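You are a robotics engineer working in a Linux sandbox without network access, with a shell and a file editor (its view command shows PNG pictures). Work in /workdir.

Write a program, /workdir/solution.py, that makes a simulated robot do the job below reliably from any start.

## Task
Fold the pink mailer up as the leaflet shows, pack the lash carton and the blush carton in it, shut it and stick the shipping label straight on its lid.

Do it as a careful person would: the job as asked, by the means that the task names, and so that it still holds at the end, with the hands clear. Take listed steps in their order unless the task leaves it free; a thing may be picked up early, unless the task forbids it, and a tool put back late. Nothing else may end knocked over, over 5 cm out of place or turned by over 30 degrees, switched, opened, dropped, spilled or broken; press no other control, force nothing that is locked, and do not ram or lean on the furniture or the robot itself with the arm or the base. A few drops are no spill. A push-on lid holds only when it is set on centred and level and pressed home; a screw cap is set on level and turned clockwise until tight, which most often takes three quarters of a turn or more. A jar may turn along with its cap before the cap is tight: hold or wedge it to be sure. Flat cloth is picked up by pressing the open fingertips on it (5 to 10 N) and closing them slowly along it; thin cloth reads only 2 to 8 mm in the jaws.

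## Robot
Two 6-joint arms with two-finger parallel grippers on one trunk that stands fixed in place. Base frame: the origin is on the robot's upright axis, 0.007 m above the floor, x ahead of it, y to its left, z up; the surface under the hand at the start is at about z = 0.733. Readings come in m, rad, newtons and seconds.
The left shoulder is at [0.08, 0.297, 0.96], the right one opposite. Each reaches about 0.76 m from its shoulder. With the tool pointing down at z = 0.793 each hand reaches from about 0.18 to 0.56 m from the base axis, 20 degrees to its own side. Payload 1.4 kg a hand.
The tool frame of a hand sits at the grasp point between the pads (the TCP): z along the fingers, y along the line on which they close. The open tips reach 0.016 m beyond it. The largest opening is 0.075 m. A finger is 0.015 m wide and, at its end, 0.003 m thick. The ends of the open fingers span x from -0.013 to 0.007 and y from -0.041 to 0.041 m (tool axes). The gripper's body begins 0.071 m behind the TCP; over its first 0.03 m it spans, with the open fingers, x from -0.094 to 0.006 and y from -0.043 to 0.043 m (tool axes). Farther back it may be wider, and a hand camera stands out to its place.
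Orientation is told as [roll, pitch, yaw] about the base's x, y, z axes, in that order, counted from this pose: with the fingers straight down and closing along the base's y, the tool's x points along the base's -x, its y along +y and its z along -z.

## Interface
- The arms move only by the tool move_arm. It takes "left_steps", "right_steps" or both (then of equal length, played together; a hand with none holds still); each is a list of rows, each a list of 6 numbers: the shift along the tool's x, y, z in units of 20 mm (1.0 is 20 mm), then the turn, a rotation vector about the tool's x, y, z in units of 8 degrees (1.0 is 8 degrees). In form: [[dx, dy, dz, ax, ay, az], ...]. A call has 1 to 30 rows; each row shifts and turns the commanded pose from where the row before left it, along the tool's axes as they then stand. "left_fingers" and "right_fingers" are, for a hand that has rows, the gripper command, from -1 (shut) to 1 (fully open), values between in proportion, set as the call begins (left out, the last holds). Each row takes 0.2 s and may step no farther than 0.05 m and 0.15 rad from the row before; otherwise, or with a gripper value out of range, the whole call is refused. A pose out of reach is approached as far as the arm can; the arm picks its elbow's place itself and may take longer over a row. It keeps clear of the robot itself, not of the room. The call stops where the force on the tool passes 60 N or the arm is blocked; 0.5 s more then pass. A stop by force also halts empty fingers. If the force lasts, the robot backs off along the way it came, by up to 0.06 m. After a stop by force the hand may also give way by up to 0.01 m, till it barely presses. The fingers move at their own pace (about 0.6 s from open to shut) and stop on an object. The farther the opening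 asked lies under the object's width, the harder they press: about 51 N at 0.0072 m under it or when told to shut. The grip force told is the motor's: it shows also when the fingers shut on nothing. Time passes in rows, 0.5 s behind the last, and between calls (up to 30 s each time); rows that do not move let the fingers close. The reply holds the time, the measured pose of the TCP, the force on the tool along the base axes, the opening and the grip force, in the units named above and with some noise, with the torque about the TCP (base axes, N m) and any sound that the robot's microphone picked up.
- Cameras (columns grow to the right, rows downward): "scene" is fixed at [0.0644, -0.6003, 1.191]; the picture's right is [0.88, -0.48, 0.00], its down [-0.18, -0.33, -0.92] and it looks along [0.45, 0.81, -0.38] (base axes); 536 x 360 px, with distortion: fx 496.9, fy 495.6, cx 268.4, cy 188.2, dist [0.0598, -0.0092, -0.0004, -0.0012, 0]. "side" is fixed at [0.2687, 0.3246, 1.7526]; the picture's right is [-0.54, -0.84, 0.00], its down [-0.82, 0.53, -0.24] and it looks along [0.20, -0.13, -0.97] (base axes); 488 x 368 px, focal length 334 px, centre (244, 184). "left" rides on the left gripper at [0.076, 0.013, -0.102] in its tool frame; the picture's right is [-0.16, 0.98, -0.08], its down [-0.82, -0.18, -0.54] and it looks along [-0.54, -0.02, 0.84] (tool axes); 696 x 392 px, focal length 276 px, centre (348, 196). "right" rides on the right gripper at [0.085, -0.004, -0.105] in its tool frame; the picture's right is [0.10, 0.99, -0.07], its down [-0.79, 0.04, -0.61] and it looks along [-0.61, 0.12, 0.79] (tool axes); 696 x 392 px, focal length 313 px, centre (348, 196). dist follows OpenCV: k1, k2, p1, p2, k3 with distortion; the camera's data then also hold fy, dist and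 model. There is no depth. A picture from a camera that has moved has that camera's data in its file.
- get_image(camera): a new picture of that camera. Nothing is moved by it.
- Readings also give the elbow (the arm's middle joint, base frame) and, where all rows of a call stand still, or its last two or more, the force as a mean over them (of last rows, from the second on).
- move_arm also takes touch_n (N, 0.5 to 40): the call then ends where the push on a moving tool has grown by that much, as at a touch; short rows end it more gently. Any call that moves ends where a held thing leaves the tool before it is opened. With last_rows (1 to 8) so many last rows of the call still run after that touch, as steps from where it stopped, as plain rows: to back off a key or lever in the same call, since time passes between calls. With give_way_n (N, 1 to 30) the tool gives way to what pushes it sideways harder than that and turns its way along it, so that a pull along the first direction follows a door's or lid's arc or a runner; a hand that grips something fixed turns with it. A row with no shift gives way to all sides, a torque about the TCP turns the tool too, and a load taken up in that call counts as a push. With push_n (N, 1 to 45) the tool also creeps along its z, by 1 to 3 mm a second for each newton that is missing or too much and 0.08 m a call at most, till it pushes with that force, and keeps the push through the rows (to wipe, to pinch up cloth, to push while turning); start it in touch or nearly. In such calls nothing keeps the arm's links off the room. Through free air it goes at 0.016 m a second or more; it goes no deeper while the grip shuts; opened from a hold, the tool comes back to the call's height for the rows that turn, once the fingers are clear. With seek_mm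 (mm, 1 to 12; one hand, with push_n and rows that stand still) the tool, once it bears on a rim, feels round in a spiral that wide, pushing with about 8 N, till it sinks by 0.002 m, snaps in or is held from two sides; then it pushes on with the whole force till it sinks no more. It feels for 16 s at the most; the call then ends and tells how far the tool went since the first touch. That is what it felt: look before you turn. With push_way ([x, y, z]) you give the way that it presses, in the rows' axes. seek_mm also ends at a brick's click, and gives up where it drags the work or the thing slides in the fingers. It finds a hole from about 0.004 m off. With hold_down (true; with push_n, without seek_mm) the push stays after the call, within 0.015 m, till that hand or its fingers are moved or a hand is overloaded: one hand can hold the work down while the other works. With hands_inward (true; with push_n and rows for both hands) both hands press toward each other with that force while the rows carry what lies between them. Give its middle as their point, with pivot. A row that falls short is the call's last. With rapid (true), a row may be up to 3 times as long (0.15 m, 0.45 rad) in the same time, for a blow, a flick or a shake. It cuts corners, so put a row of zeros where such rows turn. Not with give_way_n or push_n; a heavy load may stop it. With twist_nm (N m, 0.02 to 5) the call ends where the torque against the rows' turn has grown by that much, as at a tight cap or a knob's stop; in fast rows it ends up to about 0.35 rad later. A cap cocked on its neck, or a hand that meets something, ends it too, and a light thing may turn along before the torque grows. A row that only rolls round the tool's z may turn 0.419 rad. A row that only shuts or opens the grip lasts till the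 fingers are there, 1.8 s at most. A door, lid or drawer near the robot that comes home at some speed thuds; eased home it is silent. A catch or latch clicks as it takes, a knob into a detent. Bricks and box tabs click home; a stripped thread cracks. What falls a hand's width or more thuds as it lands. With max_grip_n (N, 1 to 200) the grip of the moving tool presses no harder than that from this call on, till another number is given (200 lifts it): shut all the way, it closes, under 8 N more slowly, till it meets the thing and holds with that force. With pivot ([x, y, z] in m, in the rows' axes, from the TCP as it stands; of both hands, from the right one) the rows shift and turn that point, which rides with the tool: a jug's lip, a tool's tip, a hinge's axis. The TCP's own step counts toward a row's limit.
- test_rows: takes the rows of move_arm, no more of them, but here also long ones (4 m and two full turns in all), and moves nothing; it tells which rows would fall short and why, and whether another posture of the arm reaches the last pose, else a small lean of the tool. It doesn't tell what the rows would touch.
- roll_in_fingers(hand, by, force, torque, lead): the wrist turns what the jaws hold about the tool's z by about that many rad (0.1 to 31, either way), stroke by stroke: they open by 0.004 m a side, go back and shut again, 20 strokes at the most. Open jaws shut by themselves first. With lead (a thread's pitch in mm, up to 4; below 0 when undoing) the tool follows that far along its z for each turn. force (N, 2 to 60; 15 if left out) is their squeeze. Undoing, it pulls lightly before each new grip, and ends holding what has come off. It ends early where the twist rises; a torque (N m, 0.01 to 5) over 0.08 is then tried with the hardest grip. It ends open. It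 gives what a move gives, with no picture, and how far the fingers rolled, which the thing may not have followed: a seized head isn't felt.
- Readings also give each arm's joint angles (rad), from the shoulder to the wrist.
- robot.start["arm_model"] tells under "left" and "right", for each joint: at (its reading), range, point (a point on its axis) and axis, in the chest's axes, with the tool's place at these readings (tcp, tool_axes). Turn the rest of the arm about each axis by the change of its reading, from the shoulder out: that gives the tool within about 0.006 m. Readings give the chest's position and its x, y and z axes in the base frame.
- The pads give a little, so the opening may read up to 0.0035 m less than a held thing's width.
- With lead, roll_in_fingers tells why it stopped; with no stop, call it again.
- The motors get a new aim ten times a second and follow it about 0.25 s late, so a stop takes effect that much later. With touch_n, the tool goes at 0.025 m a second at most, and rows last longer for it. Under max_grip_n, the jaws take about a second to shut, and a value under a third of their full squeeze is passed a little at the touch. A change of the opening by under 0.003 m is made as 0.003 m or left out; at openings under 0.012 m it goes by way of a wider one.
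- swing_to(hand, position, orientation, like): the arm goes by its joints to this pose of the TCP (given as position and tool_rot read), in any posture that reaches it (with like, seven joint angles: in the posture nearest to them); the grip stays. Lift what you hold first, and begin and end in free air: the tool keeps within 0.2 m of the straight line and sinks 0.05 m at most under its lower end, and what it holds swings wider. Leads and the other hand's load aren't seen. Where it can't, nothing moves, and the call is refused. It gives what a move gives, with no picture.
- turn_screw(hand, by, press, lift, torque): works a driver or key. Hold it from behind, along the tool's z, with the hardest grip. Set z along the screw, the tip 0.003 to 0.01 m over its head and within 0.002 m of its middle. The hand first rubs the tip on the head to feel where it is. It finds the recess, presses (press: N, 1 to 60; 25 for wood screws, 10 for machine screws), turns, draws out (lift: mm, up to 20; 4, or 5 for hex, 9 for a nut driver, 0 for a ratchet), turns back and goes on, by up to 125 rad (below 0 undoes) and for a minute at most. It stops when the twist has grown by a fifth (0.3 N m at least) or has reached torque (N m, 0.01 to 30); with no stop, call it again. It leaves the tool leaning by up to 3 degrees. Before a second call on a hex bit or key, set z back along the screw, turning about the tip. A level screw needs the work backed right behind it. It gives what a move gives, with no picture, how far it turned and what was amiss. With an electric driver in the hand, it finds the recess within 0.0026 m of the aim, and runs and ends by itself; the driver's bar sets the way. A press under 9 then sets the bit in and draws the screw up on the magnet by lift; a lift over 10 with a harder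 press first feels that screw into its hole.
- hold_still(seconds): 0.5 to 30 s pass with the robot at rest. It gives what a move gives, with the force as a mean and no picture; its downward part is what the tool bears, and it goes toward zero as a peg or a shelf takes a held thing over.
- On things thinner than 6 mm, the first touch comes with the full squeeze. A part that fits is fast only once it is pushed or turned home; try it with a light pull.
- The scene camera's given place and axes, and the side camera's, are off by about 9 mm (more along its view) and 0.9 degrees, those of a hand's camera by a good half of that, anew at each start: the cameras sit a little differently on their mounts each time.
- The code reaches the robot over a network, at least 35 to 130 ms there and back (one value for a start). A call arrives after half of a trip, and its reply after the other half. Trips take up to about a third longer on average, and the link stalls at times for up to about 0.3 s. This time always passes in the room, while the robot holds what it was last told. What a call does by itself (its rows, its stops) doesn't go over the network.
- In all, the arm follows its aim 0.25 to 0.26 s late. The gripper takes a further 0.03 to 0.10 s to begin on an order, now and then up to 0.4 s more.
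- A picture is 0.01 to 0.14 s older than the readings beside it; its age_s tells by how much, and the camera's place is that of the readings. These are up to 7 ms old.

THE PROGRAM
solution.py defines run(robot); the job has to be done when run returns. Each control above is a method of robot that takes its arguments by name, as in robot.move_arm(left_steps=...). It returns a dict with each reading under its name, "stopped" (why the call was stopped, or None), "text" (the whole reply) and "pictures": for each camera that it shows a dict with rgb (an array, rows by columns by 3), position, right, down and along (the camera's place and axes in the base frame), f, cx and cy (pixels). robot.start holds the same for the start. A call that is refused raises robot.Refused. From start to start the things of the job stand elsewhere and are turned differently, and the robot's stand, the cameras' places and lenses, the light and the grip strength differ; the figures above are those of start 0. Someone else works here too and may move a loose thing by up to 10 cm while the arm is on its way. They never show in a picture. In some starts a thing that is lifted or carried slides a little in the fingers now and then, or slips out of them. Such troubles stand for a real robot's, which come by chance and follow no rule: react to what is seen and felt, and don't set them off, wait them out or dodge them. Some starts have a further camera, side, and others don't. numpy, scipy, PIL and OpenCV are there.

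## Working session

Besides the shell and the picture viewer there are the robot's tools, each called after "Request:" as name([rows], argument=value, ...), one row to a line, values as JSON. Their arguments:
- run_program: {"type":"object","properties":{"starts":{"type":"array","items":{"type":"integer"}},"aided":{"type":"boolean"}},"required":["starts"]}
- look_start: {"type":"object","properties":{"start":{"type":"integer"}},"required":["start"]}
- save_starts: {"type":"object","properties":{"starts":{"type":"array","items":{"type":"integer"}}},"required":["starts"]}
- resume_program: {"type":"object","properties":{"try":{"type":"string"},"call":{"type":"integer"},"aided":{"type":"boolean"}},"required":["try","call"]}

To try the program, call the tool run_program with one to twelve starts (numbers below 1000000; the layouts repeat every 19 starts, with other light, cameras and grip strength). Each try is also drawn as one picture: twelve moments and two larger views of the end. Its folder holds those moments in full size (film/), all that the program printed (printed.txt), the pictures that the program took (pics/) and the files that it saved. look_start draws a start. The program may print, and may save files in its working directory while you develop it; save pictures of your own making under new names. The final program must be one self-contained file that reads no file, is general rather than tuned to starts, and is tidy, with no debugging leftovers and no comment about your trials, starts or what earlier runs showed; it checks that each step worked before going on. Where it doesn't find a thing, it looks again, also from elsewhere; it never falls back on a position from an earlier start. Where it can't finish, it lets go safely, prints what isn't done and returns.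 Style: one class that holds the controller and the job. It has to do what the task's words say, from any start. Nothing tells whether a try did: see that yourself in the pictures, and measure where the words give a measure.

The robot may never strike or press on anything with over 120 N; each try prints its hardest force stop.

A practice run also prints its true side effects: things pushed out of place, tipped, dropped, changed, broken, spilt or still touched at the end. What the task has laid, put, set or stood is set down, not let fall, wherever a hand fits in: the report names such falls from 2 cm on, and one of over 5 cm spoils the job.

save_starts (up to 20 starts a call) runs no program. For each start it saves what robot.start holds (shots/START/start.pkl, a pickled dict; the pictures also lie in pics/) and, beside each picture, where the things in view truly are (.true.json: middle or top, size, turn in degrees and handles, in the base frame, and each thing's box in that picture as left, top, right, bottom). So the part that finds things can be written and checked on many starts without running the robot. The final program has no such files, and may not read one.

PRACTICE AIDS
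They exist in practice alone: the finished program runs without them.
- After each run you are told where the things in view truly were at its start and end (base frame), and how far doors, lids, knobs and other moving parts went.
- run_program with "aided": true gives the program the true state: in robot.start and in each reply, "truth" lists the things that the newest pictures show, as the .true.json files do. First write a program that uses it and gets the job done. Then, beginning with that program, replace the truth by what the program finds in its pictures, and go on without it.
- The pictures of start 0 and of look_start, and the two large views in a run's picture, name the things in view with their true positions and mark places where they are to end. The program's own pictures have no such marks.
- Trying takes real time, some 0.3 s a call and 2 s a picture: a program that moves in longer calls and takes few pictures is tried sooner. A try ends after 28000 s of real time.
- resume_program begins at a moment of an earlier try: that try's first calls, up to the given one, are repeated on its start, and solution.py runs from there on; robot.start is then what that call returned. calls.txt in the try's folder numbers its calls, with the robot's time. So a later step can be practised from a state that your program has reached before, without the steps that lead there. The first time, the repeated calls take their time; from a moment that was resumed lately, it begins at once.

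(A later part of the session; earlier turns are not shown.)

```bash
cd /workdir && ./last.sh | ./g.sh; ls runs/079*/pics/*.png
```

```text
## runs/079_start9
resumed /workdir/runs/078_start9/state_206_shut.pkl
[208 371.8] start box[ 0 -0 0] -0 llw=96 rlw=95
     label [200.  136.3  75.4] yaw -30 {'size': [0.06, 0.085, 0.0], 'tilt': 0, 'foot_top_z': [0.813, 0.815]} []
[216 380.4] before r[171 87 76] F[-0 -1 0] w25.6 box[ 0 -0 0] -0 llw=96 rlw=95
     label [200.  136.3  75.4] yaw -30 {'size': [0.06, 0.085, 0.0], 'tilt': 0, 'foot_top_z': [0.813, 0.815]} []
[222 384.4] in r[185 111 75] F[-0 0 0] w25.6 box[ 0 -0 0] -0 llw=96 rlw=95
     label [200.  136.3  75.4] yaw -30 {'size': [0.06, 0.085, 0.0], 'tilt': 0, 'foot_top_z': [0.813, 0.815]} []
[225 385.8] grip r[185 111 82] F[-0 -1 1] w0.1 box[ 0 -0 0] -0 llw=96 rlw=95
     label [199.9 137.3  81.4] yaw -30 {'size': [0.06, 0.085, 0.0], 'tilt': 0, 'foot_top_z': [0.814, 0.826]} []
[228 387.8] up r[186 101 138] F[-0 2 -2] w0.1 box[ 0 -0 0] -0 llw=96 rlw=95
     label [200.9 123.3 121.4] yaw -30 {'size': [0.06, 0.085, 0.0], 'tilt': 31, 'foot_top_z': [0.838, 0.882]} []
[235 393.6] over r[ -1 -28 136] F[ 1 -1 2] w0.1 box[ 0 -0 0] 0 llw=96 l=92 rlw=95 tf=88
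     label [  1.1  -0.9 117.4] yaw 1 {'size': [0.06, 0.085, 0.0], 'tilt': 31, 'foot_top_z': [0.835, 0.878]} []
== state 235 over
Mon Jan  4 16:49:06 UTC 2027
runs/079_start9/pics/258_side.png
runs/079_start9/pics/262_scene.png
runs/079_start9/pics/264_right.png
runs/079_start9/pics/269_right.png
runs/079_start9/pics/270_scene.png
runs/079_start9/pics/275_right.png
runs/079_start9/pics/276_scene.png
runs/079_start9/pics/278_right.png
runs/079_start9/pics/279_scene.png
runs/079_start9/pics/281_right.png
runs/079_start9/pics/282_scene.png
runs/079_start9/pics/287_right.png
runs/079_start9/pics/288_left.png
runs/079_start9/pics/289_scene.png
```

```bash
cd /workdir && python3 - <<'E'
import cv2,numpy as np
from mont import mont
p='runs/079_start9/pics/'
r=lambda n:cv2.imread(p+n+'.png')
c=lambda n,x,y,w=240,h=150:r(n)[y:y+h,x:x+w]
mont('v/a.png',3,500,[r('264_right'),r('275_right'),c('276_scene',260,190),c('279_scene',260,190),c('282_scene',260,150),r('281_right'),r('287_right'),r('288_left'),c('289_scene',140,130)])
E
```

```text
(no output)
```

View /workdir/v/a.png

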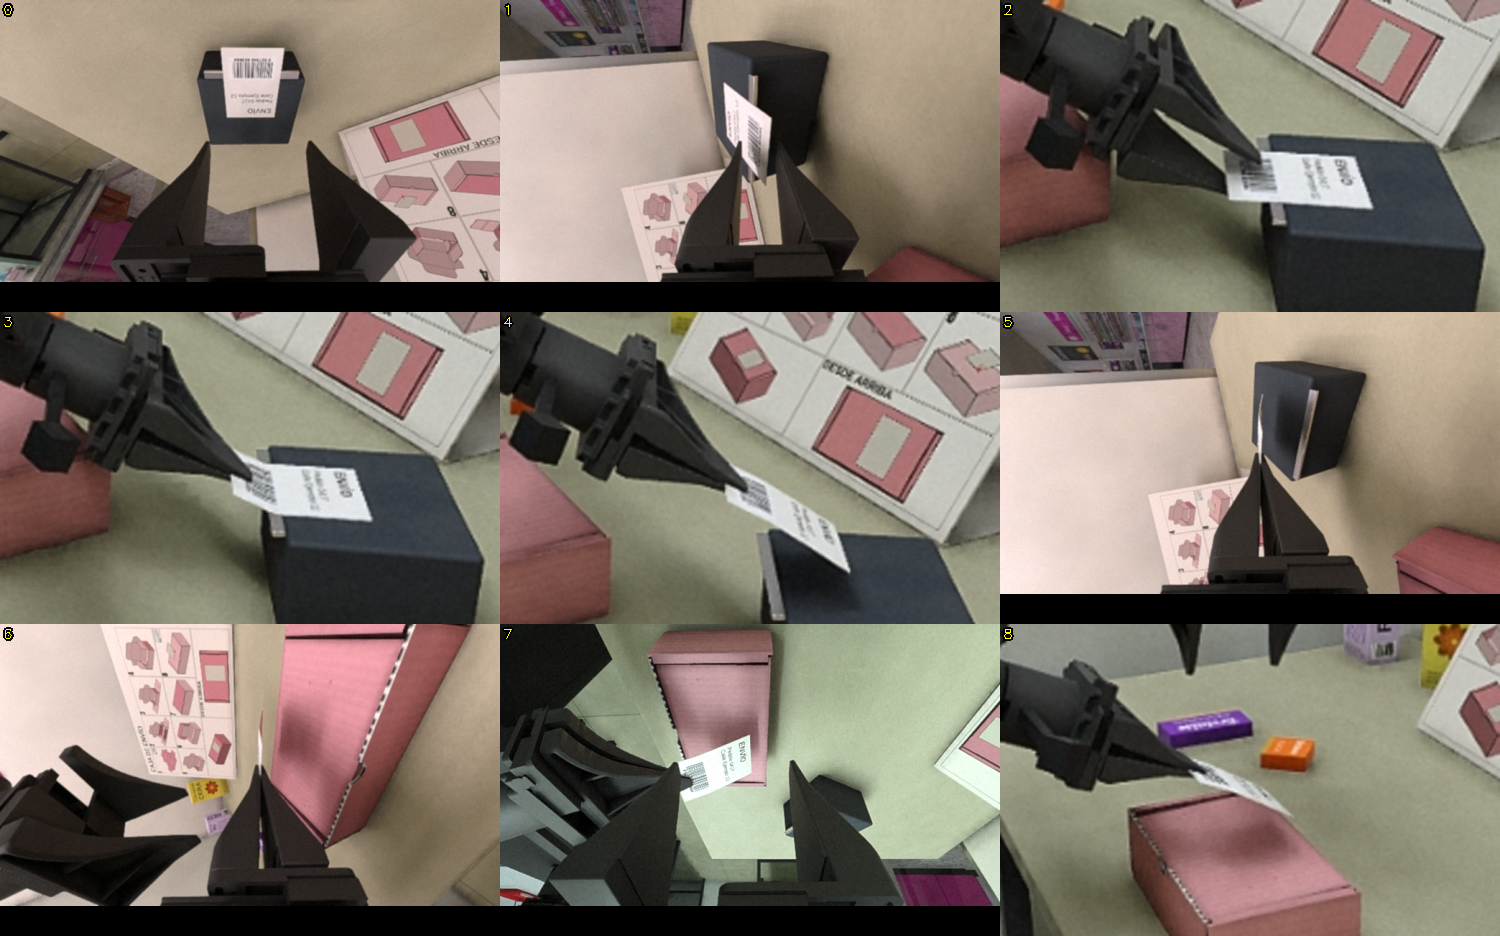

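```bash
cd /workdir && sed -n 1,9p dev/e18.py > dev/e19.py && cat >> dev/e19.py <<'E'
def experiment(j,tag):
    L=j.box@pose((0,0,64.2)); 
    dab=lambda y,z,f=0,x=0:j.near('left',(x,y,64.2+z),slant(25,0),(-1,0,0),(0,0,-f))
    j.move(fingers={'left':0},speed=80,right=[on_label(L,18,0,1,-6,38)],left=[dab(20,60,x=-30)]); j.settle('right'); lab(j,'above','right')
    j.move(speed=50,right=[on_label(L,18,0,1,-6,26)]); lab(j,'touch','right')
    j.move(speed=50,right=[on_label(L,18,0,1,-2,14),on_label(L,18,0,1,0,4)]); lab(j,'down','right'); j.look('right')
    j.move(speed=80,left=[dab(15,15),dab(15,0),dab(15,0,8),dab(15,0,8)]); lab(j,'press','left','right'); keep(j,'pressed')
    j.move(fingers={'right':14},right=[on_label(L,18,0,1,0,8)]*3); lab(j,'open','right'); j.look('right')
    j.move(speed=40,right=[on_label(L,18,0,1,25,9)]); lab(j,'out','right'); j.look('right')
    j.move(speed=80,right=[on_label(L,18,0,1,50,12)]); lab(j,'out2','right'); j.look('right')
    j.move(speed=80,left=[dab(15,0),dab(15,50)]); lab(j,'off','left'); j.look('right')
    j.move(speed=80,left=[dab(y,z,f) for y in(-10,-35,35) for z,f in((12,0),(0,0),(0,8),(0,8),(0,0),(12,0))]+[dab(0,100,x=30)]); lab(j,'dabbed','left'); j.look('right'); j.look('left'); keep(j,'dabbed')
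E
./build.sh dev/e10.py dev/e19.py
```

```text
(no output)
```

Request:
resume_program(try="079_start9", call=235, aided=true)

```text
start 9: the program ran to its end; ended at 408 s after 20 calls; force stops 0; side effects: order label is still touched; picture: runs/080_start9/film.png
truly, at the start (base frame, m): pink mailer middle [0.439, 0.037, 0.74], turned -90.0 degrees; lash carton middle [0.579, 0.375, 0.748], turned 176.0 degrees; pink mailer inside top [0.443, 0.037, 0.742], turned -90.0 degrees; blush carton middle [0.628, 0.262, 0.748], turned -131.0 degrees; shipping label middle [0.562, -0.211, 0.814], turned -124.0 degrees; pink mailer right front ear middle [0.353, -0.083, 0.74], turned to -0.0 degrees (shut 90.0, open 0.0); pink mailer right outer wall middle [0.44, -0.093, 0.74], turned to -0.0 degrees (shut 90.0, open 0.0); pink mailer right wall top middle [0.44, -0.128, 0.74], turned to 0.0 degrees (shut 90.0, open 0.0); pink mailer right inner wall middle [0.44, -0.162, 0.74], turned to 0.0 degrees (shut 90.0, open 0.0); pink mailer front wall middle [0.352, 0.037, 0.74], turned to 0.0 degrees (shut 90.0, open 0.0); pink mailer right back ear middle [0.526, -0.083, 0.74], turned to 0.0 degrees (shut 90.0, open 0.0); pink mailer back wall middle [0.528, 0.037, 0.74], turned to -0.0 degrees (shut 90.0, open 0.0); pink mailer left front ear middle [0.353, 0.157, 0.74], turned to -0.0 degrees (shut 90.0, open 0.0); label feeder middle [0.596, -0.234, 0.776], turned -124.0 degrees; pink mailer left outer wall middle [0.439, 0.167, 0.74], turned to -0.0 degrees (shut 90.0, open 0.0); pink mailer right lid wing middle [0.614, -0.073, 0.74], turned to 0.0 degrees (shut 90.0, open 0.0)
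truly, at the end (base frame, m): pink mailer middle [0.438, -0.002, 0.74], turned -94.0 degrees; lash carton middle [0.579, 0.375, 0.748], turned 176.0 degrees; blush carton middle [0.628, 0.262, 0.748], turned -131.0 degrees; shipping label middle [0.443, -0.005, 0.803], turned -93.0 degrees; pink mailer lid middle [0.439, -0.002, 0.801], turned to 91.4 degrees (shut 90.0, open 0.0); pink mailer front wall middle [0.382, 0.002, 0.772], turned to 89.3 degrees (shut 90.0, open 0.0); pink mailer tuck flap middle [0.385, 0.002, 0.771], turned to 88.2 degrees (shut 90.0, open 0.0); pink mailer back wall middle [0.494, -0.006, 0.772], turned to 91.0 degrees (shut 90.0, open 0.0); pink mailer left lid wing middle [0.446, 0.082, 0.778], turned to 95.6 degrees (shut 90.0, open 0.0); pink mailer left wall top middle [0.446, 0.093, 0.804], turned to 86.7 degrees (shut 90.0, open 0.0); pink mailer left inner wall middle [0.445, 0.089, 0.773], turned to 92.7 degrees (shut 90.0, open 0.0); pink mailer left outer wall middle [0.446, 0.096, 0.772], turned to 89.6 degrees (shut 90.0, open 0.0); pink mailer right lid wing middle [0.433, -0.087, 0.778], turned to 95.4 degrees (shut 90.0, open 0.0); pink mailer right wall top middle [0.431, -0.097, 0.804], turned to 88.0 degrees (shut 90.0, open 0.0); pink mailer right inner wall middle [0.432, -0.093, 0.773], turned to 91.4 degrees (shut 90.0, open 0.0); pink mailer right outer wall middle [0.431, -0.1, 0.772], turned to 89.6 degrees (shut 90.0, open 0.0)
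truly, parts that move: pink mailer right front ear turns from 90 (shut) to 0 (open) degrees: -0 at the start, -0 to -0 on the way, -0 at the end; pink mailer right outer wall turns from 90 (shut) to 0 (open) degrees: -0 at the start, -0 to 89.6 on the way, 89.6 at the end; pink mailer right wall top turns from 90 (shut) to 0 (open) degrees: 0 at the start, 0 to 88 on the way, 88 at the end; pink mailer right inner wall turns from 90 (shut) to 0 (open) degrees: 0 at the start, 0 to 91.4 on the way, 91.4 at the end; pink mailer front wall turns from 90 (shut) to 0 (open) degrees: 0 at the start, 0 to 89.4 on the way, 89.3 at the end; pink mailer right back ear turns from 90 (shut) to 0 (open) degrees: 0 at the start, 0 to 0 on the way, 0 at the end; pink mailer back wall turns from 90 (shut) to 0 (open) degrees: -0 at the start, -0 to 91 on the way, 91 at the end; pink mailer left front ear turns from 90 (shut) to 0 (open) degrees: -0 at the start, -0 to -0 on the way, -0 at the end
```

```bash
cd /workdir && ./last.sh | ./g.sh | sed "s/'size': .0.06, 0.085, 0.0., //"; python3 - <<'E'
import cv2,glob
from mont import mont
F=sorted(glob.glob('runs/080_start9/pics/*.png')); I=[];N=[]
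for f in F:
    if int(f.split('/')[-1][:3])<290: continue
    im=cv2.imread(f); N.append(f.split('/')[-1]); I.append(im[150:290,140:380] if 'scene' in f else im[40:320,110:590] if 'right' in f else im)
mont('v/a.png',4,380,I,N)
E
```

```text
## runs/080_start9
resumed /workdir/runs/079_start9/state_235_over.pkl
[240 398.9] above r[ 1 -23 101] F[-0 -1 1] w0.1 llw=96 l=92 rlw=95 tf=88
     label [ 3.6  6.3 85.4] yaw 1 {'tilt': 25, 'foot_top_z': [0.807, 0.841]} []
[242 400.0] touch r[ 1 -25 91] F[1 0 1] w0.1 llw=96 l=92 rlw=95 tf=88
     label [ 3.6  6.3 79.4] yaw 1 {'tilt': 19, 'foot_top_z': [0.805, 0.832]} []
[244 401.5] down r[ 0 -29 71] F[ 1 -0 3] w0.1 llw=96 l=92 rlw=95 tf=88
     label [ 2.7  4.2 68.4] yaw 1 {'tilt': 3, 'foot_top_z': [0.802, 0.812]} []
[247 403.9] press l[ 1 12 71] F[-1 -1 12] w0.0 r[ 0 -29 71] F[ 1 0 -0] w0.1 box[ 0 -2 0] -0 llw=96 l=92 rlw=95 tf=88
     label [ 2.7  4.2 68.4] yaw 1 {'tilt': 2, 'foot_top_z': [0.802, 0.812]} []
== state 247 pressed
[249 405.2] open r[ 0 -28 75] F[-0 1 -0] w14.1 box[ 0 -2 0] -0 llw=96 l=91 rlw=95 tf=88
     label [ 2.8  3.2 67.4] yaw 1 {'tilt': 2, 'foot_top_z': [0.802, 0.81]} []
[252 406.8] out r[ -2 -52 76] F[-1 2 -1] w14.1 box[ 0 -2 0] -0 llw=96 l=91 rlw=95 tf=88
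     label [ 2.8  3.2 64.4] yaw 1 {'tilt': 2, 'foot_top_z': [0.801, 0.805]} []
   ! 254 408.0 ["right hand out of reach, approached as far as the arm can: row 2 (row 2: the arm would meet the robot's body; short by 0.012 m and 0.0 rad)"]
send:433 <move:407 <experiment:1030 RuntimeError('a move fell short (out of reach)')
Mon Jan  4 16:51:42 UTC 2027
```

View /workdir/v/a.png

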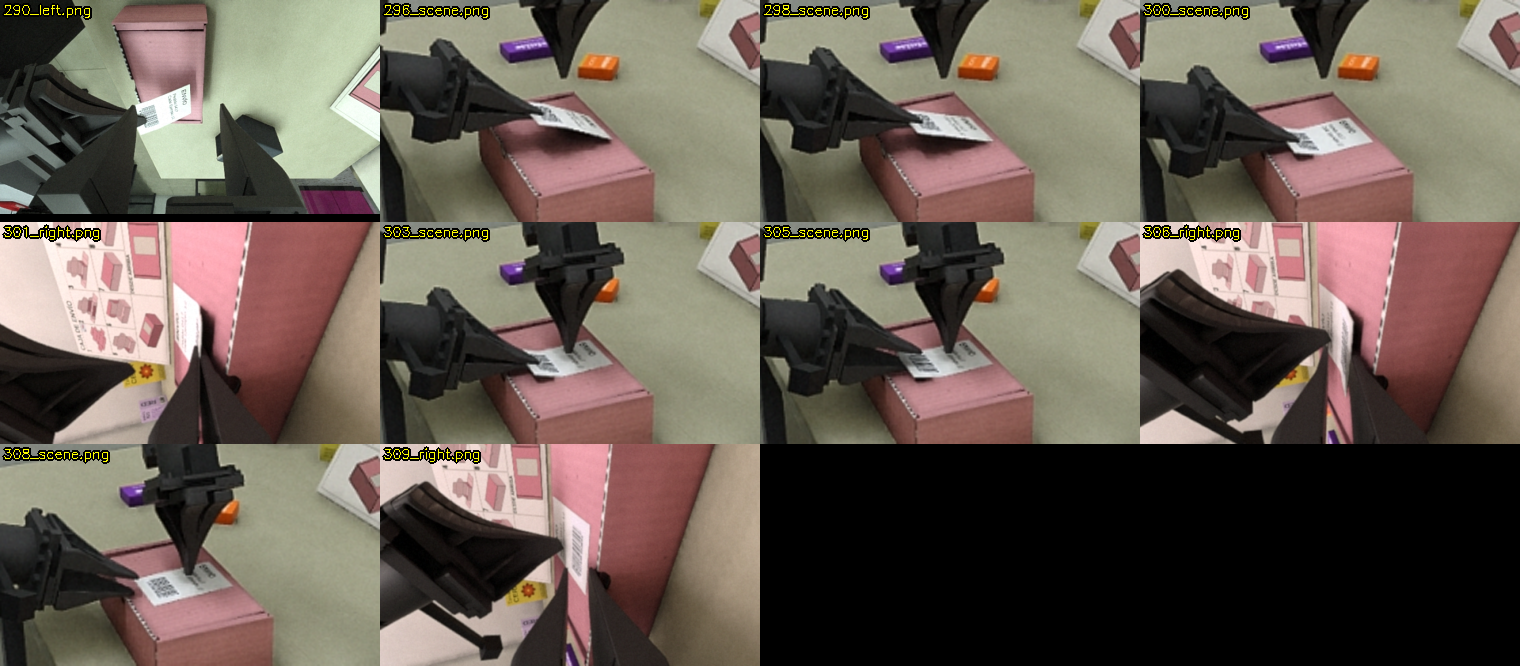

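```bash
cd /workdir
cat > t30.py <<'E'
from opt import *
import rep
for n in range(19):
    T=rep.layout(n); a,b=T['lash carton'],T['blush carton']; m=T['pink mailer']
    f=lambda t:(np.round(np.array(t['centre'][:2])*1e3).astype(int).tolist(),np.round(np.array(t['size'])*1e3).astype(int).tolist(),round(wrap(t['yaw']*DEG-np.arctan2(t['centre'][1]-.3,t['centre'][0]-.06),np.pi if t is a else np.pi/2)/DEG))
    print(n,f(a),f(b),round((a['size'][0]+b['size'][0])*1e3))
A={k:90 for k in PANELS if k not in('floor','lid','tuck') and 'wing' not in k}
for B in (BX(435,0,0),BX(435,0,15),BX(435,-40,0)):
  j=J(B); print(B[:2,3],yaw_of(B)/DEG+90)
  for x in(-48,-10,15):
    def make(p): return [(B,{'left':j.near('left',(x,p[3],z),slant(p[0],p[2])+np.tan(p[1]*DEG)*slant(90,p[2]+90),slant(90,180+p[2]))},A,None,{'left':62}) for z in(11,50,85)]
    optimise(make,(35,0,0,0),(5,3,3,2),iters=6,pop=16,pen=lambda p:abs(p[2])*.5+abs(p[1])*.3)
E
python3 t30.py; grep -E "seen" runs/07[24]_start9/out.txt | tail -3 | cut -c1-200
```

```text
0 ([499, 513], [92, 44, 18], -50) ([406, 391], [56, 56, 17], -8) 148
1 ([362, 160], [93, 44, 18], -54) ([524, 339], [55, 55, 17], -9) 148
2 ([534, 415], [89, 42, 17], -45) ([425, 345], [56, 56, 19], 26) 145
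3 ([367, 349], [96, 45, 17], -30) ([655, 348], [51, 51, 17], 31) 147
4 ([612, 335], [98, 46, 16], 57) ([444, 355], [55, 55, 17], -25) 153
5 ([475, 383], [102, 48, 16], -4) ([636, 342], [50, 50, 19], -23) 152
6 ([442, 169], [101, 48, 16], -11) ([713, 104], [51, 51, 18], 23) 152
7 ([371, 334], [103, 49, 17], 85) ([466, 375], [48, 48, 17], 39) 151
8 ([352, 321], [91, 43, 16], -9) ([463, 280], [49, 49, 19], 42) 140
9 ([579, 375], [101, 48, 18], -12) ([628, 262], [50, 50, 18], -37) 151
10 ([575, 371], [89, 42, 17], 10) ([356, 461], [50, 50, 19], 5) 139
11 ([593, 473], [100, 47, 16], 21) ([294, 443], [53, 53, 17], 17) 153
12 ([590, 329], [97, 46, 17], 47) ([572, 235], [54, 54, 19], 1) 151
13 ([451, 528], [100, 47, 17], 77) ([397, 434], [52, 52, 19], 18) 152
14 ([481, 360], [97, 46, 18], 18) ([652, 398], [49, 49, 18], 37) 146
15 ([266, 363], [89, 42, 18], -34) ([383, 398], [53, 53, 18], 39) 142
16 ([348, 333], [93, 44, 18], 80) ([651, 378], [53, 53, 17], 7) 146
17 ([711, 212], [95, 45, 17], -18) ([557, 375], [48, 48, 18], 20) 143
18 ([479, 153], [91, 43, 18], 56) ([557, 270], [49, 49, 19], -15) 140
[435.   0.] 0.0
[20, 2, 0, -3] -5
  l j5>tuck -1@0, l finger>front 2@0, l finger>lid 3@0, l finger>tuck 4@2, l finger>back 9@0, l finger>left wing 9@2
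[36, 2, 0, -12] -5
  l finger>front -1@0, l j5>tuck -0@0, l j5>lid 10@0, l finger>lid 13@1, l finger>back 13@0, l finger>tuck 14@2
[31, 2, -1, -11] -5
  l finger>front -1@0, l j5>tuck -0@0, l cam>left outer 11@0, l finger>lid 12@0, l cam>left top 12@0, l finger>back 14@0
[435.   0.] 15.0
[13, -1, 0, -4] -5
  l j5>tuck -1@0, l finger>lid 1@0, l finger>front 3@0, l finger>tuck 6@2, l finger>back 8@0, l finger>left wing 17@1
[36, 7, 1, -8] -4
  l finger>front -1@0, l j5>tuck 11@0, l finger>lid 15@0, l finger>back 17@0, l finger>tuck 20@2, l slider>left inner 25@0
[36, 9, 0, 2] -5
  l finger>front -1@0, l finger>lid 7@0, l j5>tuck 9@0, l finger>back 11@0, l stalk>left top 12@0, l stalk>left outer 12@0
[435. -40.] 0.0
[18, 0, 0, -8] -5
  l finger>front -1@0, l j5>tuck -1@0, l j5>lid 6@0, l finger>lid 6@2, l finger>tuck 7@2, l finger>back 11@0
[35, 1, -1, -6] -5
  l finger>front -0@0, l j5>tuck 0@0, l finger>lid 5@0, l finger>back 6@0, l finger>tuck 7@2, l j5>left wing 26@0
[31, 2, 0, -10] -5
  l finger>front -1@0, l j5>tuck 1@0, l finger>lid 10@0, l cam>left outer 11@0, l cam>left top 12@0, l finger>tuck 12@2
runs/074_start9/out.txt:[181 318.9] seen box[-1 4 1] -1 bw=89 fw=90 llw=81 low=90 lwt=87 rbe=90 riw=92 rlw=81 row=90 rwt=88
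runs/074_start9/out.txt:[192 338.3] seen box[ 0 -15 0] 1 liw=92 llw=81 low=90 lwt=87 l=11 rbe=90 riw=91 rlw=81 row=90 rwt=89 tf=43
runs/074_start9/out.txt:[206 365.1] seen box[-5 -3 0] -7 bw=91 fw=90 lbe=90 llw=81 lwt=87 l=21 rbe=90 riw=90 rlw=81 rwt=89 tf=56
```

```bash
cd /workdir && cat > t31.py <<'E'
from opt import *
import rep,pickle
I=[]
for n in range(19):
    s=pickle.load(open(f'shots/{n}/start.pkl','rb')); T=rep.layout(n); j=J(true_box(T)); im=np.zeros((200,320,3),np.uint8); best=np.zeros((200,320))
    for c in ('scene','right','left','side'):
        if c not in s['pictures']: continue
        v=dict(s['pictures'][c]); v['eye']=camera_pose(v); a,seen=j.top_view(v,v['rgb'],j.table); w=seen*np.minimum(a.max(2),110+(c=='side')+(c=='left')*.5).astype(float); m=w>best; im[m]=a[m]; best[m]=w[m]
    P=lambda p:tuple(np.int32([(p[1]+800)/5,p[0]/5]))
    im=im[...,::-1].copy()
    for k,t in T.items():
        if 'mailer' in k or 'size' not in t: continue
        F=level_pose(*np.array(t['centre'])*1e3,t['yaw']*DEG); h=np.array(t['size'])*500
        cv2.polylines(im,[np.array([P(p) for p in carry(F,[(a*h[0],b*h[1],0) for a,b in((1,1),(1,-1),(-1,-1),(-1,1))])])],True,(255,0,0))
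    cv2.polylines(im,[np.array([P(p) for p in carry(BX(440,40,0),np.c_[OUTLINE,OUTLINE[:,0]*0])])],True,(0,0,255))
    cv2.circle(im,P((60,300)),120,(0,160,0))
    im=im[::-1,::-1][10:180,5:305].copy(); cv2.putText(im,str(n),(3,165),0,.5,(0,255,255),2); I.append(im)
rep.sheet(I,'v/a.png',5)
E
python3 t31.py
```

```text
(no output)
```

View /workdir/v/a.png

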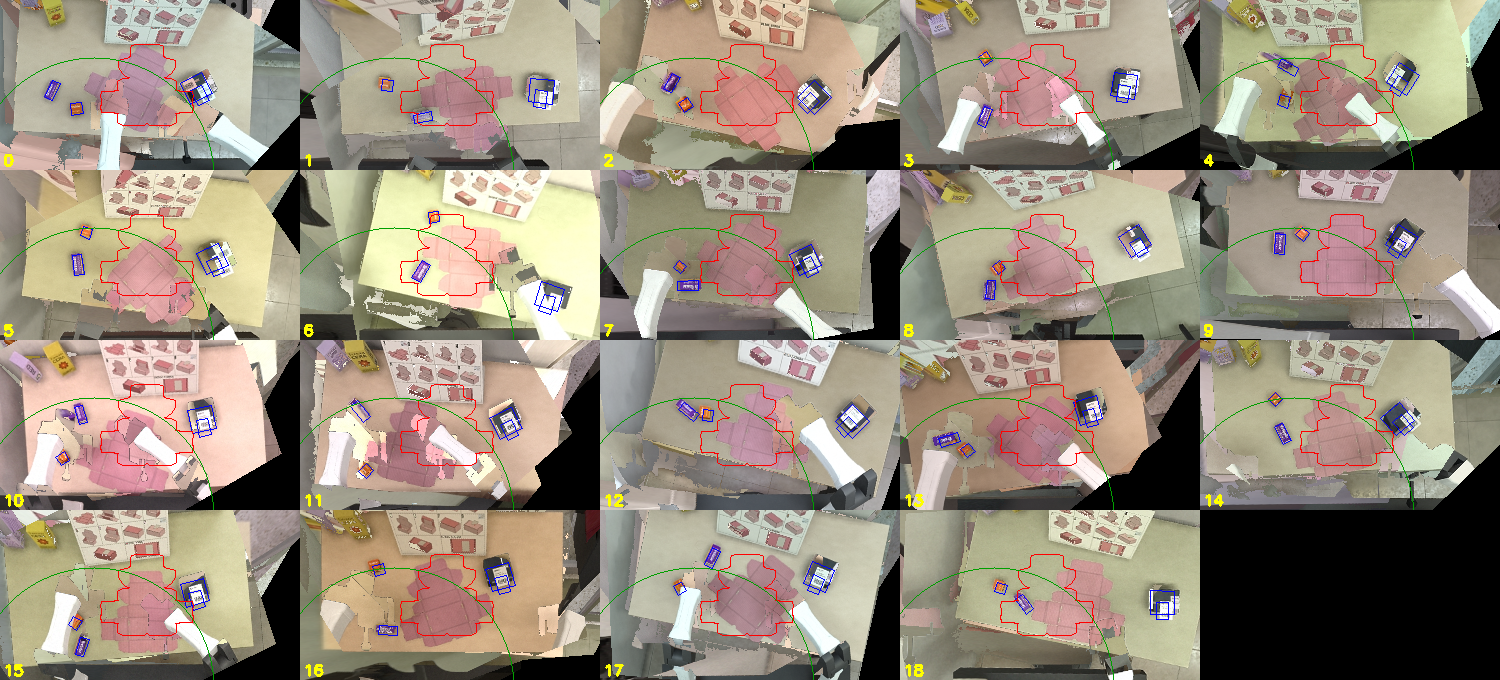

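```bash
cd /workdir && cat > t30.py <<'E'
from opt import *
A={k:90 for k in PANELS if k not in('floor','lid','tuck') and 'wing' not in k}; A['lid']=3
for B in (BX(460,-20,20),BX(460,-20,30),BX(460,20,35)):
  j=J(B); print(B[:2,3],yaw_of(B)/DEG+90)
  for x,w in((-48,62),(5,56)):
    for lean in(5,15,25):
      show([(B,{'left':j.near('left',(x,-1-z/20,z),slant(lean,0),(-1,0,0))},A,None,{'left':w}) for z in(11,50,85)],4)
E
python3 t30.py; grep -E "seen" runs/07[25]_start9/out.txt | grep -E " l=|ridge" | head -3| cut -c1-200; grep -E "\[15[5-8] " runs/074_start9/out.txt
```

```text
[460. -20.] 20.0
  l finger>lid -1@1, l j5>tuck -1@0, l finger>front 5@0, l finger>back 8@0
  l j5>tuck -1@1, l finger>lid -1@2, l finger>tuck 4@2, l finger>front 5@0
  l finger>lid -1@1, l j5>tuck -1@0, l finger>tuck -0@2, l finger>front 1@0
  l reach -13@2, l j5>tuck -1@1, l finger>lid 2@0, l j5>right wing 4@0
  l j5>tuck -1@0, l finger>lid 1@2, l finger>tuck 4@2, l finger>front 7@0
  l j5>tuck -1@0, l finger>tuck 1@2, l finger>lid 1@1, l finger>front 4@0
[460. -20.] 30.000000000000007
  l finger>lid -1@1, l j5>tuck -0@1, l finger>front 5@0, l finger>back 8@0
  l finger>lid -1@2, l j5>tuck -1@0, l finger>tuck 4@2, l finger>front 5@0
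  l finger>lid -1@1, l j5>tuck -1@0, l finger>tuck -0@2, l finger>front 1@0
  l reach -16@2, l j5>tuck 0@0, l finger>lid 2@0, l greach 6@0
  l j5>tuck -1@0, l finger>lid 1@2, l finger>tuck 4@2, l finger>front 7@0
  l j5>tuck -1@0, l finger>tuck 1@2, l finger>lid 1@1, l finger>front 4@0
[460.  20.] 35.0
  l finger>lid -1@1, l j5>tuck -1@0, l finger>front 5@0, l finger>back 8@0
  l finger>lid -1@2, l j5>tuck -0@0, l finger>tuck 4@2, l finger>front 5@0
  l finger>lid -1@1, l j5>tuck -1@0, l finger>tuck -0@2, l finger>front 1@0
  l finger>lid 1@2, l j5>tuck 4@0, l finger>front 8@0, l reach 11@2
  l j5>tuck -1@0, l finger>lid 1@2, l finger>tuck 4@2, l finger>front 7@0
  l j5>tuck -0@0, l finger>tuck 1@2, l finger>lid 1@1, l finger>front 4@0
runs/075_start9/out.txt:[192 339.7] seen box[ 3 -5 0] -1 liw=93 llw=96 low=90 lwt=87 l=14 rbe=90 riw=89 rlw=97 row=90 rwt=90 tf=43
runs/075_start9/out.txt:[206 366.1] seen box[-0 29 0] -10 bw=91 fw=91 llw=96 lwt=87 l=53 rbe=90 riw=89 rlw=97 row=90 rwt=90 tf=44
[155 265.3] 15 r[84 -9 70] F[ 1 -3 18] w0.0 box[0 1 0] -0 bw=89 fw=89 low=90 lwt=87 rbe=90 riw=94 row=90 rwt=85
[156 266.5] 25 r[ 85 -12 65] F[ 3 -5 27] w0.0 box[0 1 0] -0 bw=89 fw=89 low=90 lwt=87 rbe=90 riw=91 row=90 rwt=88
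[157 269.9] off box[0 2 0] -0 fw=89 lbe=90 liw=93 low=90 lwt=87 rbe=90 riw=91 row=90 rwt=88
[158 269.9] seen box[0 2 0] -0 fw=89 lbe=90 liw=93 low=90 lwt=87 rbe=90 riw=91 row=90 rwt=88
```

```bash
cd /workdir && cat > src/f_pack.py <<'E'

    # ---------------------------------------------------------------- the cartons

    def ease(self, hand, *points):
        """How far, roughly in mm, path points stay from the arm's limits and the robot's body; 25 is ample."""
        least = 25
        for tip, _ in points:
            joints, room = arm_joints(hand, tip @ pose(-TIP))
            least = min(least, 100 * room - 7, body_gap(arm_frames(hand, joints)))
        return least

    def on_carton(self, frame, grasp, up=0, press=0):
        """The path point for the left hand that has a carton in its jaws; grasp tells its lean and place along it."""
        return spot(frame, (grasp[1], 0, 8 + up), aimed(slant(grasp[0], 0), (-1, 0, 0)), (0, 0, -press))

    def pick_carton(self, name):
        frame, size = find_carton(self, name)
        options = [(frame @ level_pose(0, 0, 0, yaw * DEG), (lean, -0.4 * (size[0] - size[1])))
                   for yaw in range(0, 360, 180 if name == "lash" else 90) for lean in range(0, 43, 6)]
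        frame, grasp = max(options, key=lambda o: self.ease("left", self.on_carton(*o), self.on_carton(*o, 50)) - abs(o[1][0] - 18) / 2)
        self.move(fingers={"left": min(75, size[1] + 24)}, speed=200, left=[self.on_carton(frame, grasp, up) for up in (60, 25)])
        self.settle("left"); status(self, f"over {grasp}", "left")
        self.move(speed=80, left=[self.on_carton(frame, grasp)])
        self.grip("left", 8); status(self, "grip", "left")
        self.move(left=[self.on_carton(frame, grasp, 40)]); status(self, "up", "left")
        return grasp, size

    def pack_carton(self, name, x, slide):
        grasp, size = self.pick_carton(name)
        point = lambda x, y, up, press=0: self.on_carton(self.box @ pose((x, y, CARD)), grasp, up, press)
        self.move(left=[point(-260, -10, 50), point(-190, -10, 80), point(x - slide, 2, 80)])
        self.settle("left"); status(self, "over", "left"); snap(self, "l")
        self.move(speed=80, left=[point(x - slide, 2, up) for up in (20, 2)]); status(self, "in", "left"); snap(self, "l")
        self.move(speed=40, left=[point(x, 2, 2), point(x, 2, 0, 1)]); status(self, "down", "left")
        self.move(fingers={"left": size[1] + 8}, left=[point(x, 2, 0)] * 3 + [point(x, 2, 85)]); status(self, "out", "left")
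        self.move(speed=200, left=[point(-260, -10, 85)])

    def lean_lid_back(self, hand):
        """Bends the open lid back, which makes room for the wrist over the tray."""
        def point(angle, push=0, gap=4):
            frame = folded({"back": 90, "lid": angle})["lid"]
            return self.near(hand, carry(frame, (-45, 205, CARD + gap)), (0.25, 0.55, -1), (-1, 0, 0), frame[:3, :3] @ [0, 0, -push])
        self.move(fingers={hand: 0}, speed=200, **{hand: [self.aside(hand), point(self.angles["lid"], gap=25)]})
        for a in (0, -20, -40, -50, -60):
            self.move(speed=100, **{hand: [point(a, 3.5)]}); status(self, a, hand)
        self.move(**{hand: [point(-20), point(0, gap=20), self.aside(hand)]}); status(self, "off", hand)
E
python3 - <<'E'
import re
s=open('dev/e10.py').read()
s=s.replace("def steps(j):","""def true_pose(j,n):
    t=j.robot.T[n]; return j.gauge@level_pose(*np.array(t['centre'])*1e3,t['yaw']*DEG)
def find_carton(j,n):
    j.look('side'); F=true_pose(j,n+' carton'); F[2,3]=j.table; return F,np.array(j.robot.T[n+' carton']['size'])*1e3
def cartons(j):
    j.look('side')
    for n in('lash','blush'):
        F=invert(j.gauge@true_box(j.robot.T))@true_pose(j,n+' carton'); dprint('   ',n,F[:3,3].round(),round(yaw_of(F)/DEG),j.robot.T[n+' carton']['tilt'])
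def steps(j):""")
s=s.replace("    yield 'wing1'","""    yield 'lean',lambda:(j.hold_front_wall('right'),j.lean_lid_back('left'),j.leave_front_wall('right'))
    yield 'lash',lambda:(j.move(right=[j.near('right',(-260,-80,150),slant(20,25),slant(90,-120))]),j.pack_carton('lash',25,0),cartons(j))
    yield 'blush',lambda:(j.pack_carton('blush',-51,8),cartons(j))
    yield 'wing1'""")
open('dev/e10.py','w').write(s)
s=open('rep.py').read()
s=s.replace('range="-0.6 ','range="-0.9 ')
open('rep.py','w').write(s)
E
echo >> src/f_lid.py; ./m.sh ridges n=9 k=3 x=438 y=6 yaw=-90 | ./g.sh
```

```text
[3 26.2] hold r[ 47 -54 42] F[ 1 0 13] w2.5 box[-0 2 0] -0 | 
[5 29.4] 0 l[-46 60 160] F[-2 -5 -1] w0.0 box[-0 2 0] -0 | 
[6 30.3] -20 l[-46 85 156] F[-3 -8 1] w0.0 box[-0 2 0] -0 l=-14 | 
[7 31.2] -40 l[-45 110 147] F[ -3 -10 4] w0.0 box[-0 3 0] -0 l=-26 | 
[8 31.9] -50 l[-45 120 141] F[ -3 -10 6] w0.0 box[-1 3 0] -1 l=-32 | 
[9 32.6] -60 l[-44 130 133] F[ -3 -10 7] w0.0 box[-1 3 0] -1 l=-37 | 
[10 35.5] off l[-179 -48 122] F[ 2 -1 1] w0.0 box[-1 3 0] -0 | 
[18 44.3] over (18, np.float64(-21.200000000000003)) l[-390 147 33] F[1 1 1] w72.0  | 
[20 46.5] grip l[-391 147  9] F[0 1 1] w47.9  | L.pad>lash_carton:8
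[21 47.4] up l[-391 145 43] F[ 0 -2 -1] w48.0  | L.pad>lash_carton:8
[24 53.9] over l[ 3 3 91] F[-4 -3 -1] w48.0  | L.pad>lash_carton:2 L.fin>tuck:1
[25 55.6] in l[ 6 6 16] F[0 1 1] w48.0 box[1 2 3] -1 tilt3 l=-8 | L.pad>lash_carton:4 L.j5>tuck:9 L.fin>lid:1
[26 56.5] down l[ 7 6 16] F[0 1 3] w47.9 box[2 3 3] -1 tilt3 l=-7 | L.j5>tuck:1 L.pad>lash_carton:8
[27 58.2] out l[ 5 1 94] F[-2 -2 -1] w56.0 box[ 1 -1 0] 1 | L.j5>tuck:1 L.pad>lash_carton:8 L.fin>front:1
    lash [26.  2. 12.] -179 0
    blush [-270.  215.    9.] -44 0
[34 63.8] over (30, np.float64(-0.0)) l[-270 216 32] F[1 6 0] w74.0  | 
[36 66.0] grip l[-272 216 10] F[0 1 1] w49.9  | L.pad>blush_carton:8
[37 66.9] up l[-273 215 46] F[ 0 -3 -1] w49.9  | L.pad>blush_carton:4
[40 72.0] over l[-59 3 91] F[-3 -2 -0] w49.9  | L.pad>blush_carton:7
[41 73.7] in l[-43 27 47] F[-1 -1 10] w49.9 box[4 5 4] -4 tilt4 | L.pad>blush_carton:4 L.j5>tuck:9 L.fin>lid:2 L.fin>left_wing:2
[42 74.6] down l[-39 33 50] F[-5 -3 11] w49.9 box[5 6 5] -4 tilt5 tf=3 | L.j5>tuck:9 L.fin>left_wing:2 L.pad>blush_carton:4 L.fin>lid:1
[43 76.3] out l[-51 3 94] F[-1 -1 -1] w58.0 box[8 7 0] -6 | L.fin>lid:1 L.j5>tuck:11 L.fin>left_wing:1 L.pad>blush_carton:2
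    lash [25.  4. 12.] -179 0
    blush [-51.  20.  21.] -80 24
took 3 s
```

```bash
cd /workdir && ./b.sh 3
```

```text
(no output)
```

Request:
resume_program(try="074_start9", call=158, aided=true)

```text
start 9: the program ran to its end; ended at 338 s after 48 calls; force stops 0; side effects: none; picture: runs/081_start9/film.png
truly, at the start (base frame, m): pink mailer middle [0.439, 0.037, 0.74], turned -90.0 degrees; lash carton middle [0.579, 0.375, 0.748], turned 176.0 degrees; pink mailer inside top [0.443, 0.037, 0.742], turned -90.0 degrees; blush carton middle [0.628, 0.262, 0.748], turned -131.0 degrees; shipping label middle [0.562, -0.211, 0.814], turned -124.0 degrees; pink mailer right front ear middle [0.353, -0.083, 0.74], turned to -0.0 degrees (shut 90.0, open 0.0); pink mailer right outer wall middle [0.44, -0.093, 0.74], turned to -0.0 degrees (shut 90.0, open 0.0); pink mailer right wall top middle [0.44, -0.128, 0.74], turned to 0.0 degrees (shut 90.0, open 0.0); pink mailer right inner wall middle [0.44, -0.162, 0.74], turned to 0.0 degrees (shut 90.0, open 0.0); pink mailer front wall middle [0.352, 0.037, 0.74], turned to 0.0 degrees (shut 90.0, open 0.0); pink mailer right back ear middle [0.526, -0.083, 0.74], turned to 0.0 degrees (shut 90.0, open 0.0); pink mailer back wall middle [0.528, 0.037, 0.74], turned to -0.0 degrees (shut 90.0, open 0.0); pink mailer left front ear middle [0.353, 0.157, 0.74], turned to -0.0 degrees (shut 90.0, open 0.0); label feeder middle [0.596, -0.234, 0.776], turned -124.0 degrees; pink mailer left outer wall middle [0.439, 0.167, 0.74], turned to -0.0 degrees (shut 90.0, open 0.0); pink mailer right lid wing middle [0.614, -0.073, 0.74], turned to 0.0 degrees (shut 90.0, open 0.0)
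truly, at the end (base frame, m): pink mailer middle [0.439, 0.009, 0.74], turned -90.0 degrees; lash carton middle [0.559, 0.453, 0.748], turned 177.0 degrees; pink mailer inside top [0.443, 0.009, 0.742], turned -90.0 degrees; blush carton middle [0.445, 0.062, 0.751], turned -179.0 degrees; shipping label middle [0.562, -0.211, 0.814], turned -124.0 degrees; pink mailer left wall top middle [0.439, 0.104, 0.804], turned to 86.7 degrees (shut 90.0, open 0.0); pink mailer left lid wing middle [0.519, 0.119, 0.854], turned to 1.8 degrees (shut 90.0, open 0.0); pink mailer left outer wall middle [0.439, 0.107, 0.772], turned to 89.6 degrees (shut 90.0, open 0.0); pink mailer left inner wall middle [0.439, 0.1, 0.773], turned to 92.6 degrees (shut 90.0, open 0.0); pink mailer right wall top middle [0.439, -0.087, 0.804], turned to 87.9 degrees (shut 90.0, open 0.0); pink mailer right outer wall middle [0.439, -0.09, 0.772], turned to 89.6 degrees (shut 90.0, open 0.0); pink mailer right lid wing middle [0.52, -0.102, 0.854], turned to -1.4 degrees (shut 90.0, open 0.0); pink mailer right inner wall middle [0.439, -0.083, 0.773], turned to 91.4 degrees (shut 90.0, open 0.0); pink mailer right back ear middle [0.471, -0.086, 0.771], turned to 89.5 degrees (shut 90.0, open 0.0); label feeder middle [0.596, -0.234, 0.776], turned -124.0 degrees; pink mailer front wall middle [0.383, 0.009, 0.772], turned to 90.3 degrees (shut 90.0, open 0.0)
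truly, parts that move: pink mailer right front ear turns from 90 (shut) to 0 (open) degrees: -0 at the start, -0 to -0 on the way, -0 at the end; pink mailer right outer wall turns from 90 (shut) to 0 (open) degrees: -0 at the start, -0 to 89.6 on the way, 89.6 at the end; pink mailer right wall top turns from 90 (shut) to 0 (open) degrees: 0 at the start, 0 to 87.9 on the way, 87.9 at the end; pink mailer right inner wall turns from 90 (shut) to 0 (open) degrees: 0 at the start, 0 to 91.4 on the way, 91.4 at the end; pink mailer front wall turns from 90 (shut) to 0 (open) degrees: 0 at the start, 0 to 90.3 on the way, 90.3 at the end; pink mailer right back ear turns from 90 (shut) to 0 (open) degrees: 0 at the start, 0 to 89.5 on the way, 89.5 at the end; pink mailer back wall turns from 90 (shut) to 0 (open) degrees: -0 at the start, -0 to 89.4 on the way, 89.3 at the end; pink mailer left front ear turns from 90 (shut) to 0 (open) degrees: -0 at the start, -0 to -0 on the way, -0 at the end
```

```bash
cd /workdir && ./last.sh | ./g.sh
```

```text
## runs/081_start9
resumed /workdir/runs/074_start9/state_158_ridges.pkl
[161 274.3] hold r[ 45 -57 39] F[ 1 1 16] w2.4 box[-0 -1 0] 0
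[163 277.7] 0 l[-49 59 157] F[ 1 -0 -1] w0.0 box[-0 -1 0] 0 l=-4
[164 278.9] -20 l[-48 84 153] F[-2 -4 1] w0.0 box[-0 -1 0] 0 l=-14
[165 279.9] -40 l[-48 103 133] F[-2 -6 0] w0.0 box[-0 -1 0] 0 l=-29
[166 280.7] -50 l[-48 116 123] F[-1 -4 4] w0.0 box[-0 -1 0] 0 l=-41
[167 281.5] -60 l[-48 125 110] F[-4 -9 1] w0.0 box[-0 -1 0] 0 l=-53
[168 284.6] off l[-178 -49 121] F[ 1 -4 -1] w0.0 box[-0 -1 0] -0
== state 171 lean
[177 295.0] over (18, np.float64(-21.200000000000003)) l[-371 128 33] F[0 1 1] w72.0 box[0 0 0] -0 fw=90
[179 301.8] grip l[-371 124  4] F[ 1 -2 0] w0.0 box[0 0 0] -0 fw=90
[180 302.8] up l[-371 123 39] F[ 0 -1 -1] w0.0 box[0 0 0] -0 fw=90
[183 309.6] over l[ 4 2 90] F[ 2 2 -0] w0.0 box[0 0 0] -0 l=-24
[184 311.4] in l[ 4 2 14] F[ 1 -0 1] w0.0 box[0 0 0] -0 l=-24
[185 312.4] down l[ 3 -1 8] F[-2 -2 0] w0.0 box[0 0 0] -0 l=-24
[186 314.2] out l[ 0 1 89] F[ 4 4 -1] w56.4 box[0 2 0] -0 l=-24
    lash [-446.  128.    9.] -94 0
    blush [-254.  193.    9.] -42 0
== state 189 lash
[194 321.4] over (30, np.float64(-0.0)) l[-254 193 32] F[ 0 -2 1] w74.3 box[0 0 0] -0 l=-24
[196 325.6] grip l[-254 194 11] F[1 2 1] w48.4 box[0 0 0] -0 bw=89
[197 326.6] up l[-255 188 41] F[ 0 -8 -1] w48.4 box[0 0 0] -0 l=-24
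[200 331.8] over l[-59 1 91] F[-1 -1 -1] w48.4 box[0 0 0] -0 l=-24
[201 333.6] in l[-56 6 17] F[-0 -1 0] w48.4 box[-4 -1 0] -1 l=-24
[202 334.6] down l[-53 5 16] F[-2 -2 3] w48.4 box[-5 -1 0] -1 l=-24
[203 336.4] out l[-50 4 93] F[-1 0 -1] w58.4 box[-5 -1 0] -1 l=-24
    lash [-444.  120.    9.] -93 0
    blush [-53.   6.  12.] -89 0
== state 206 blush
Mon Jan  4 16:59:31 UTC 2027
```

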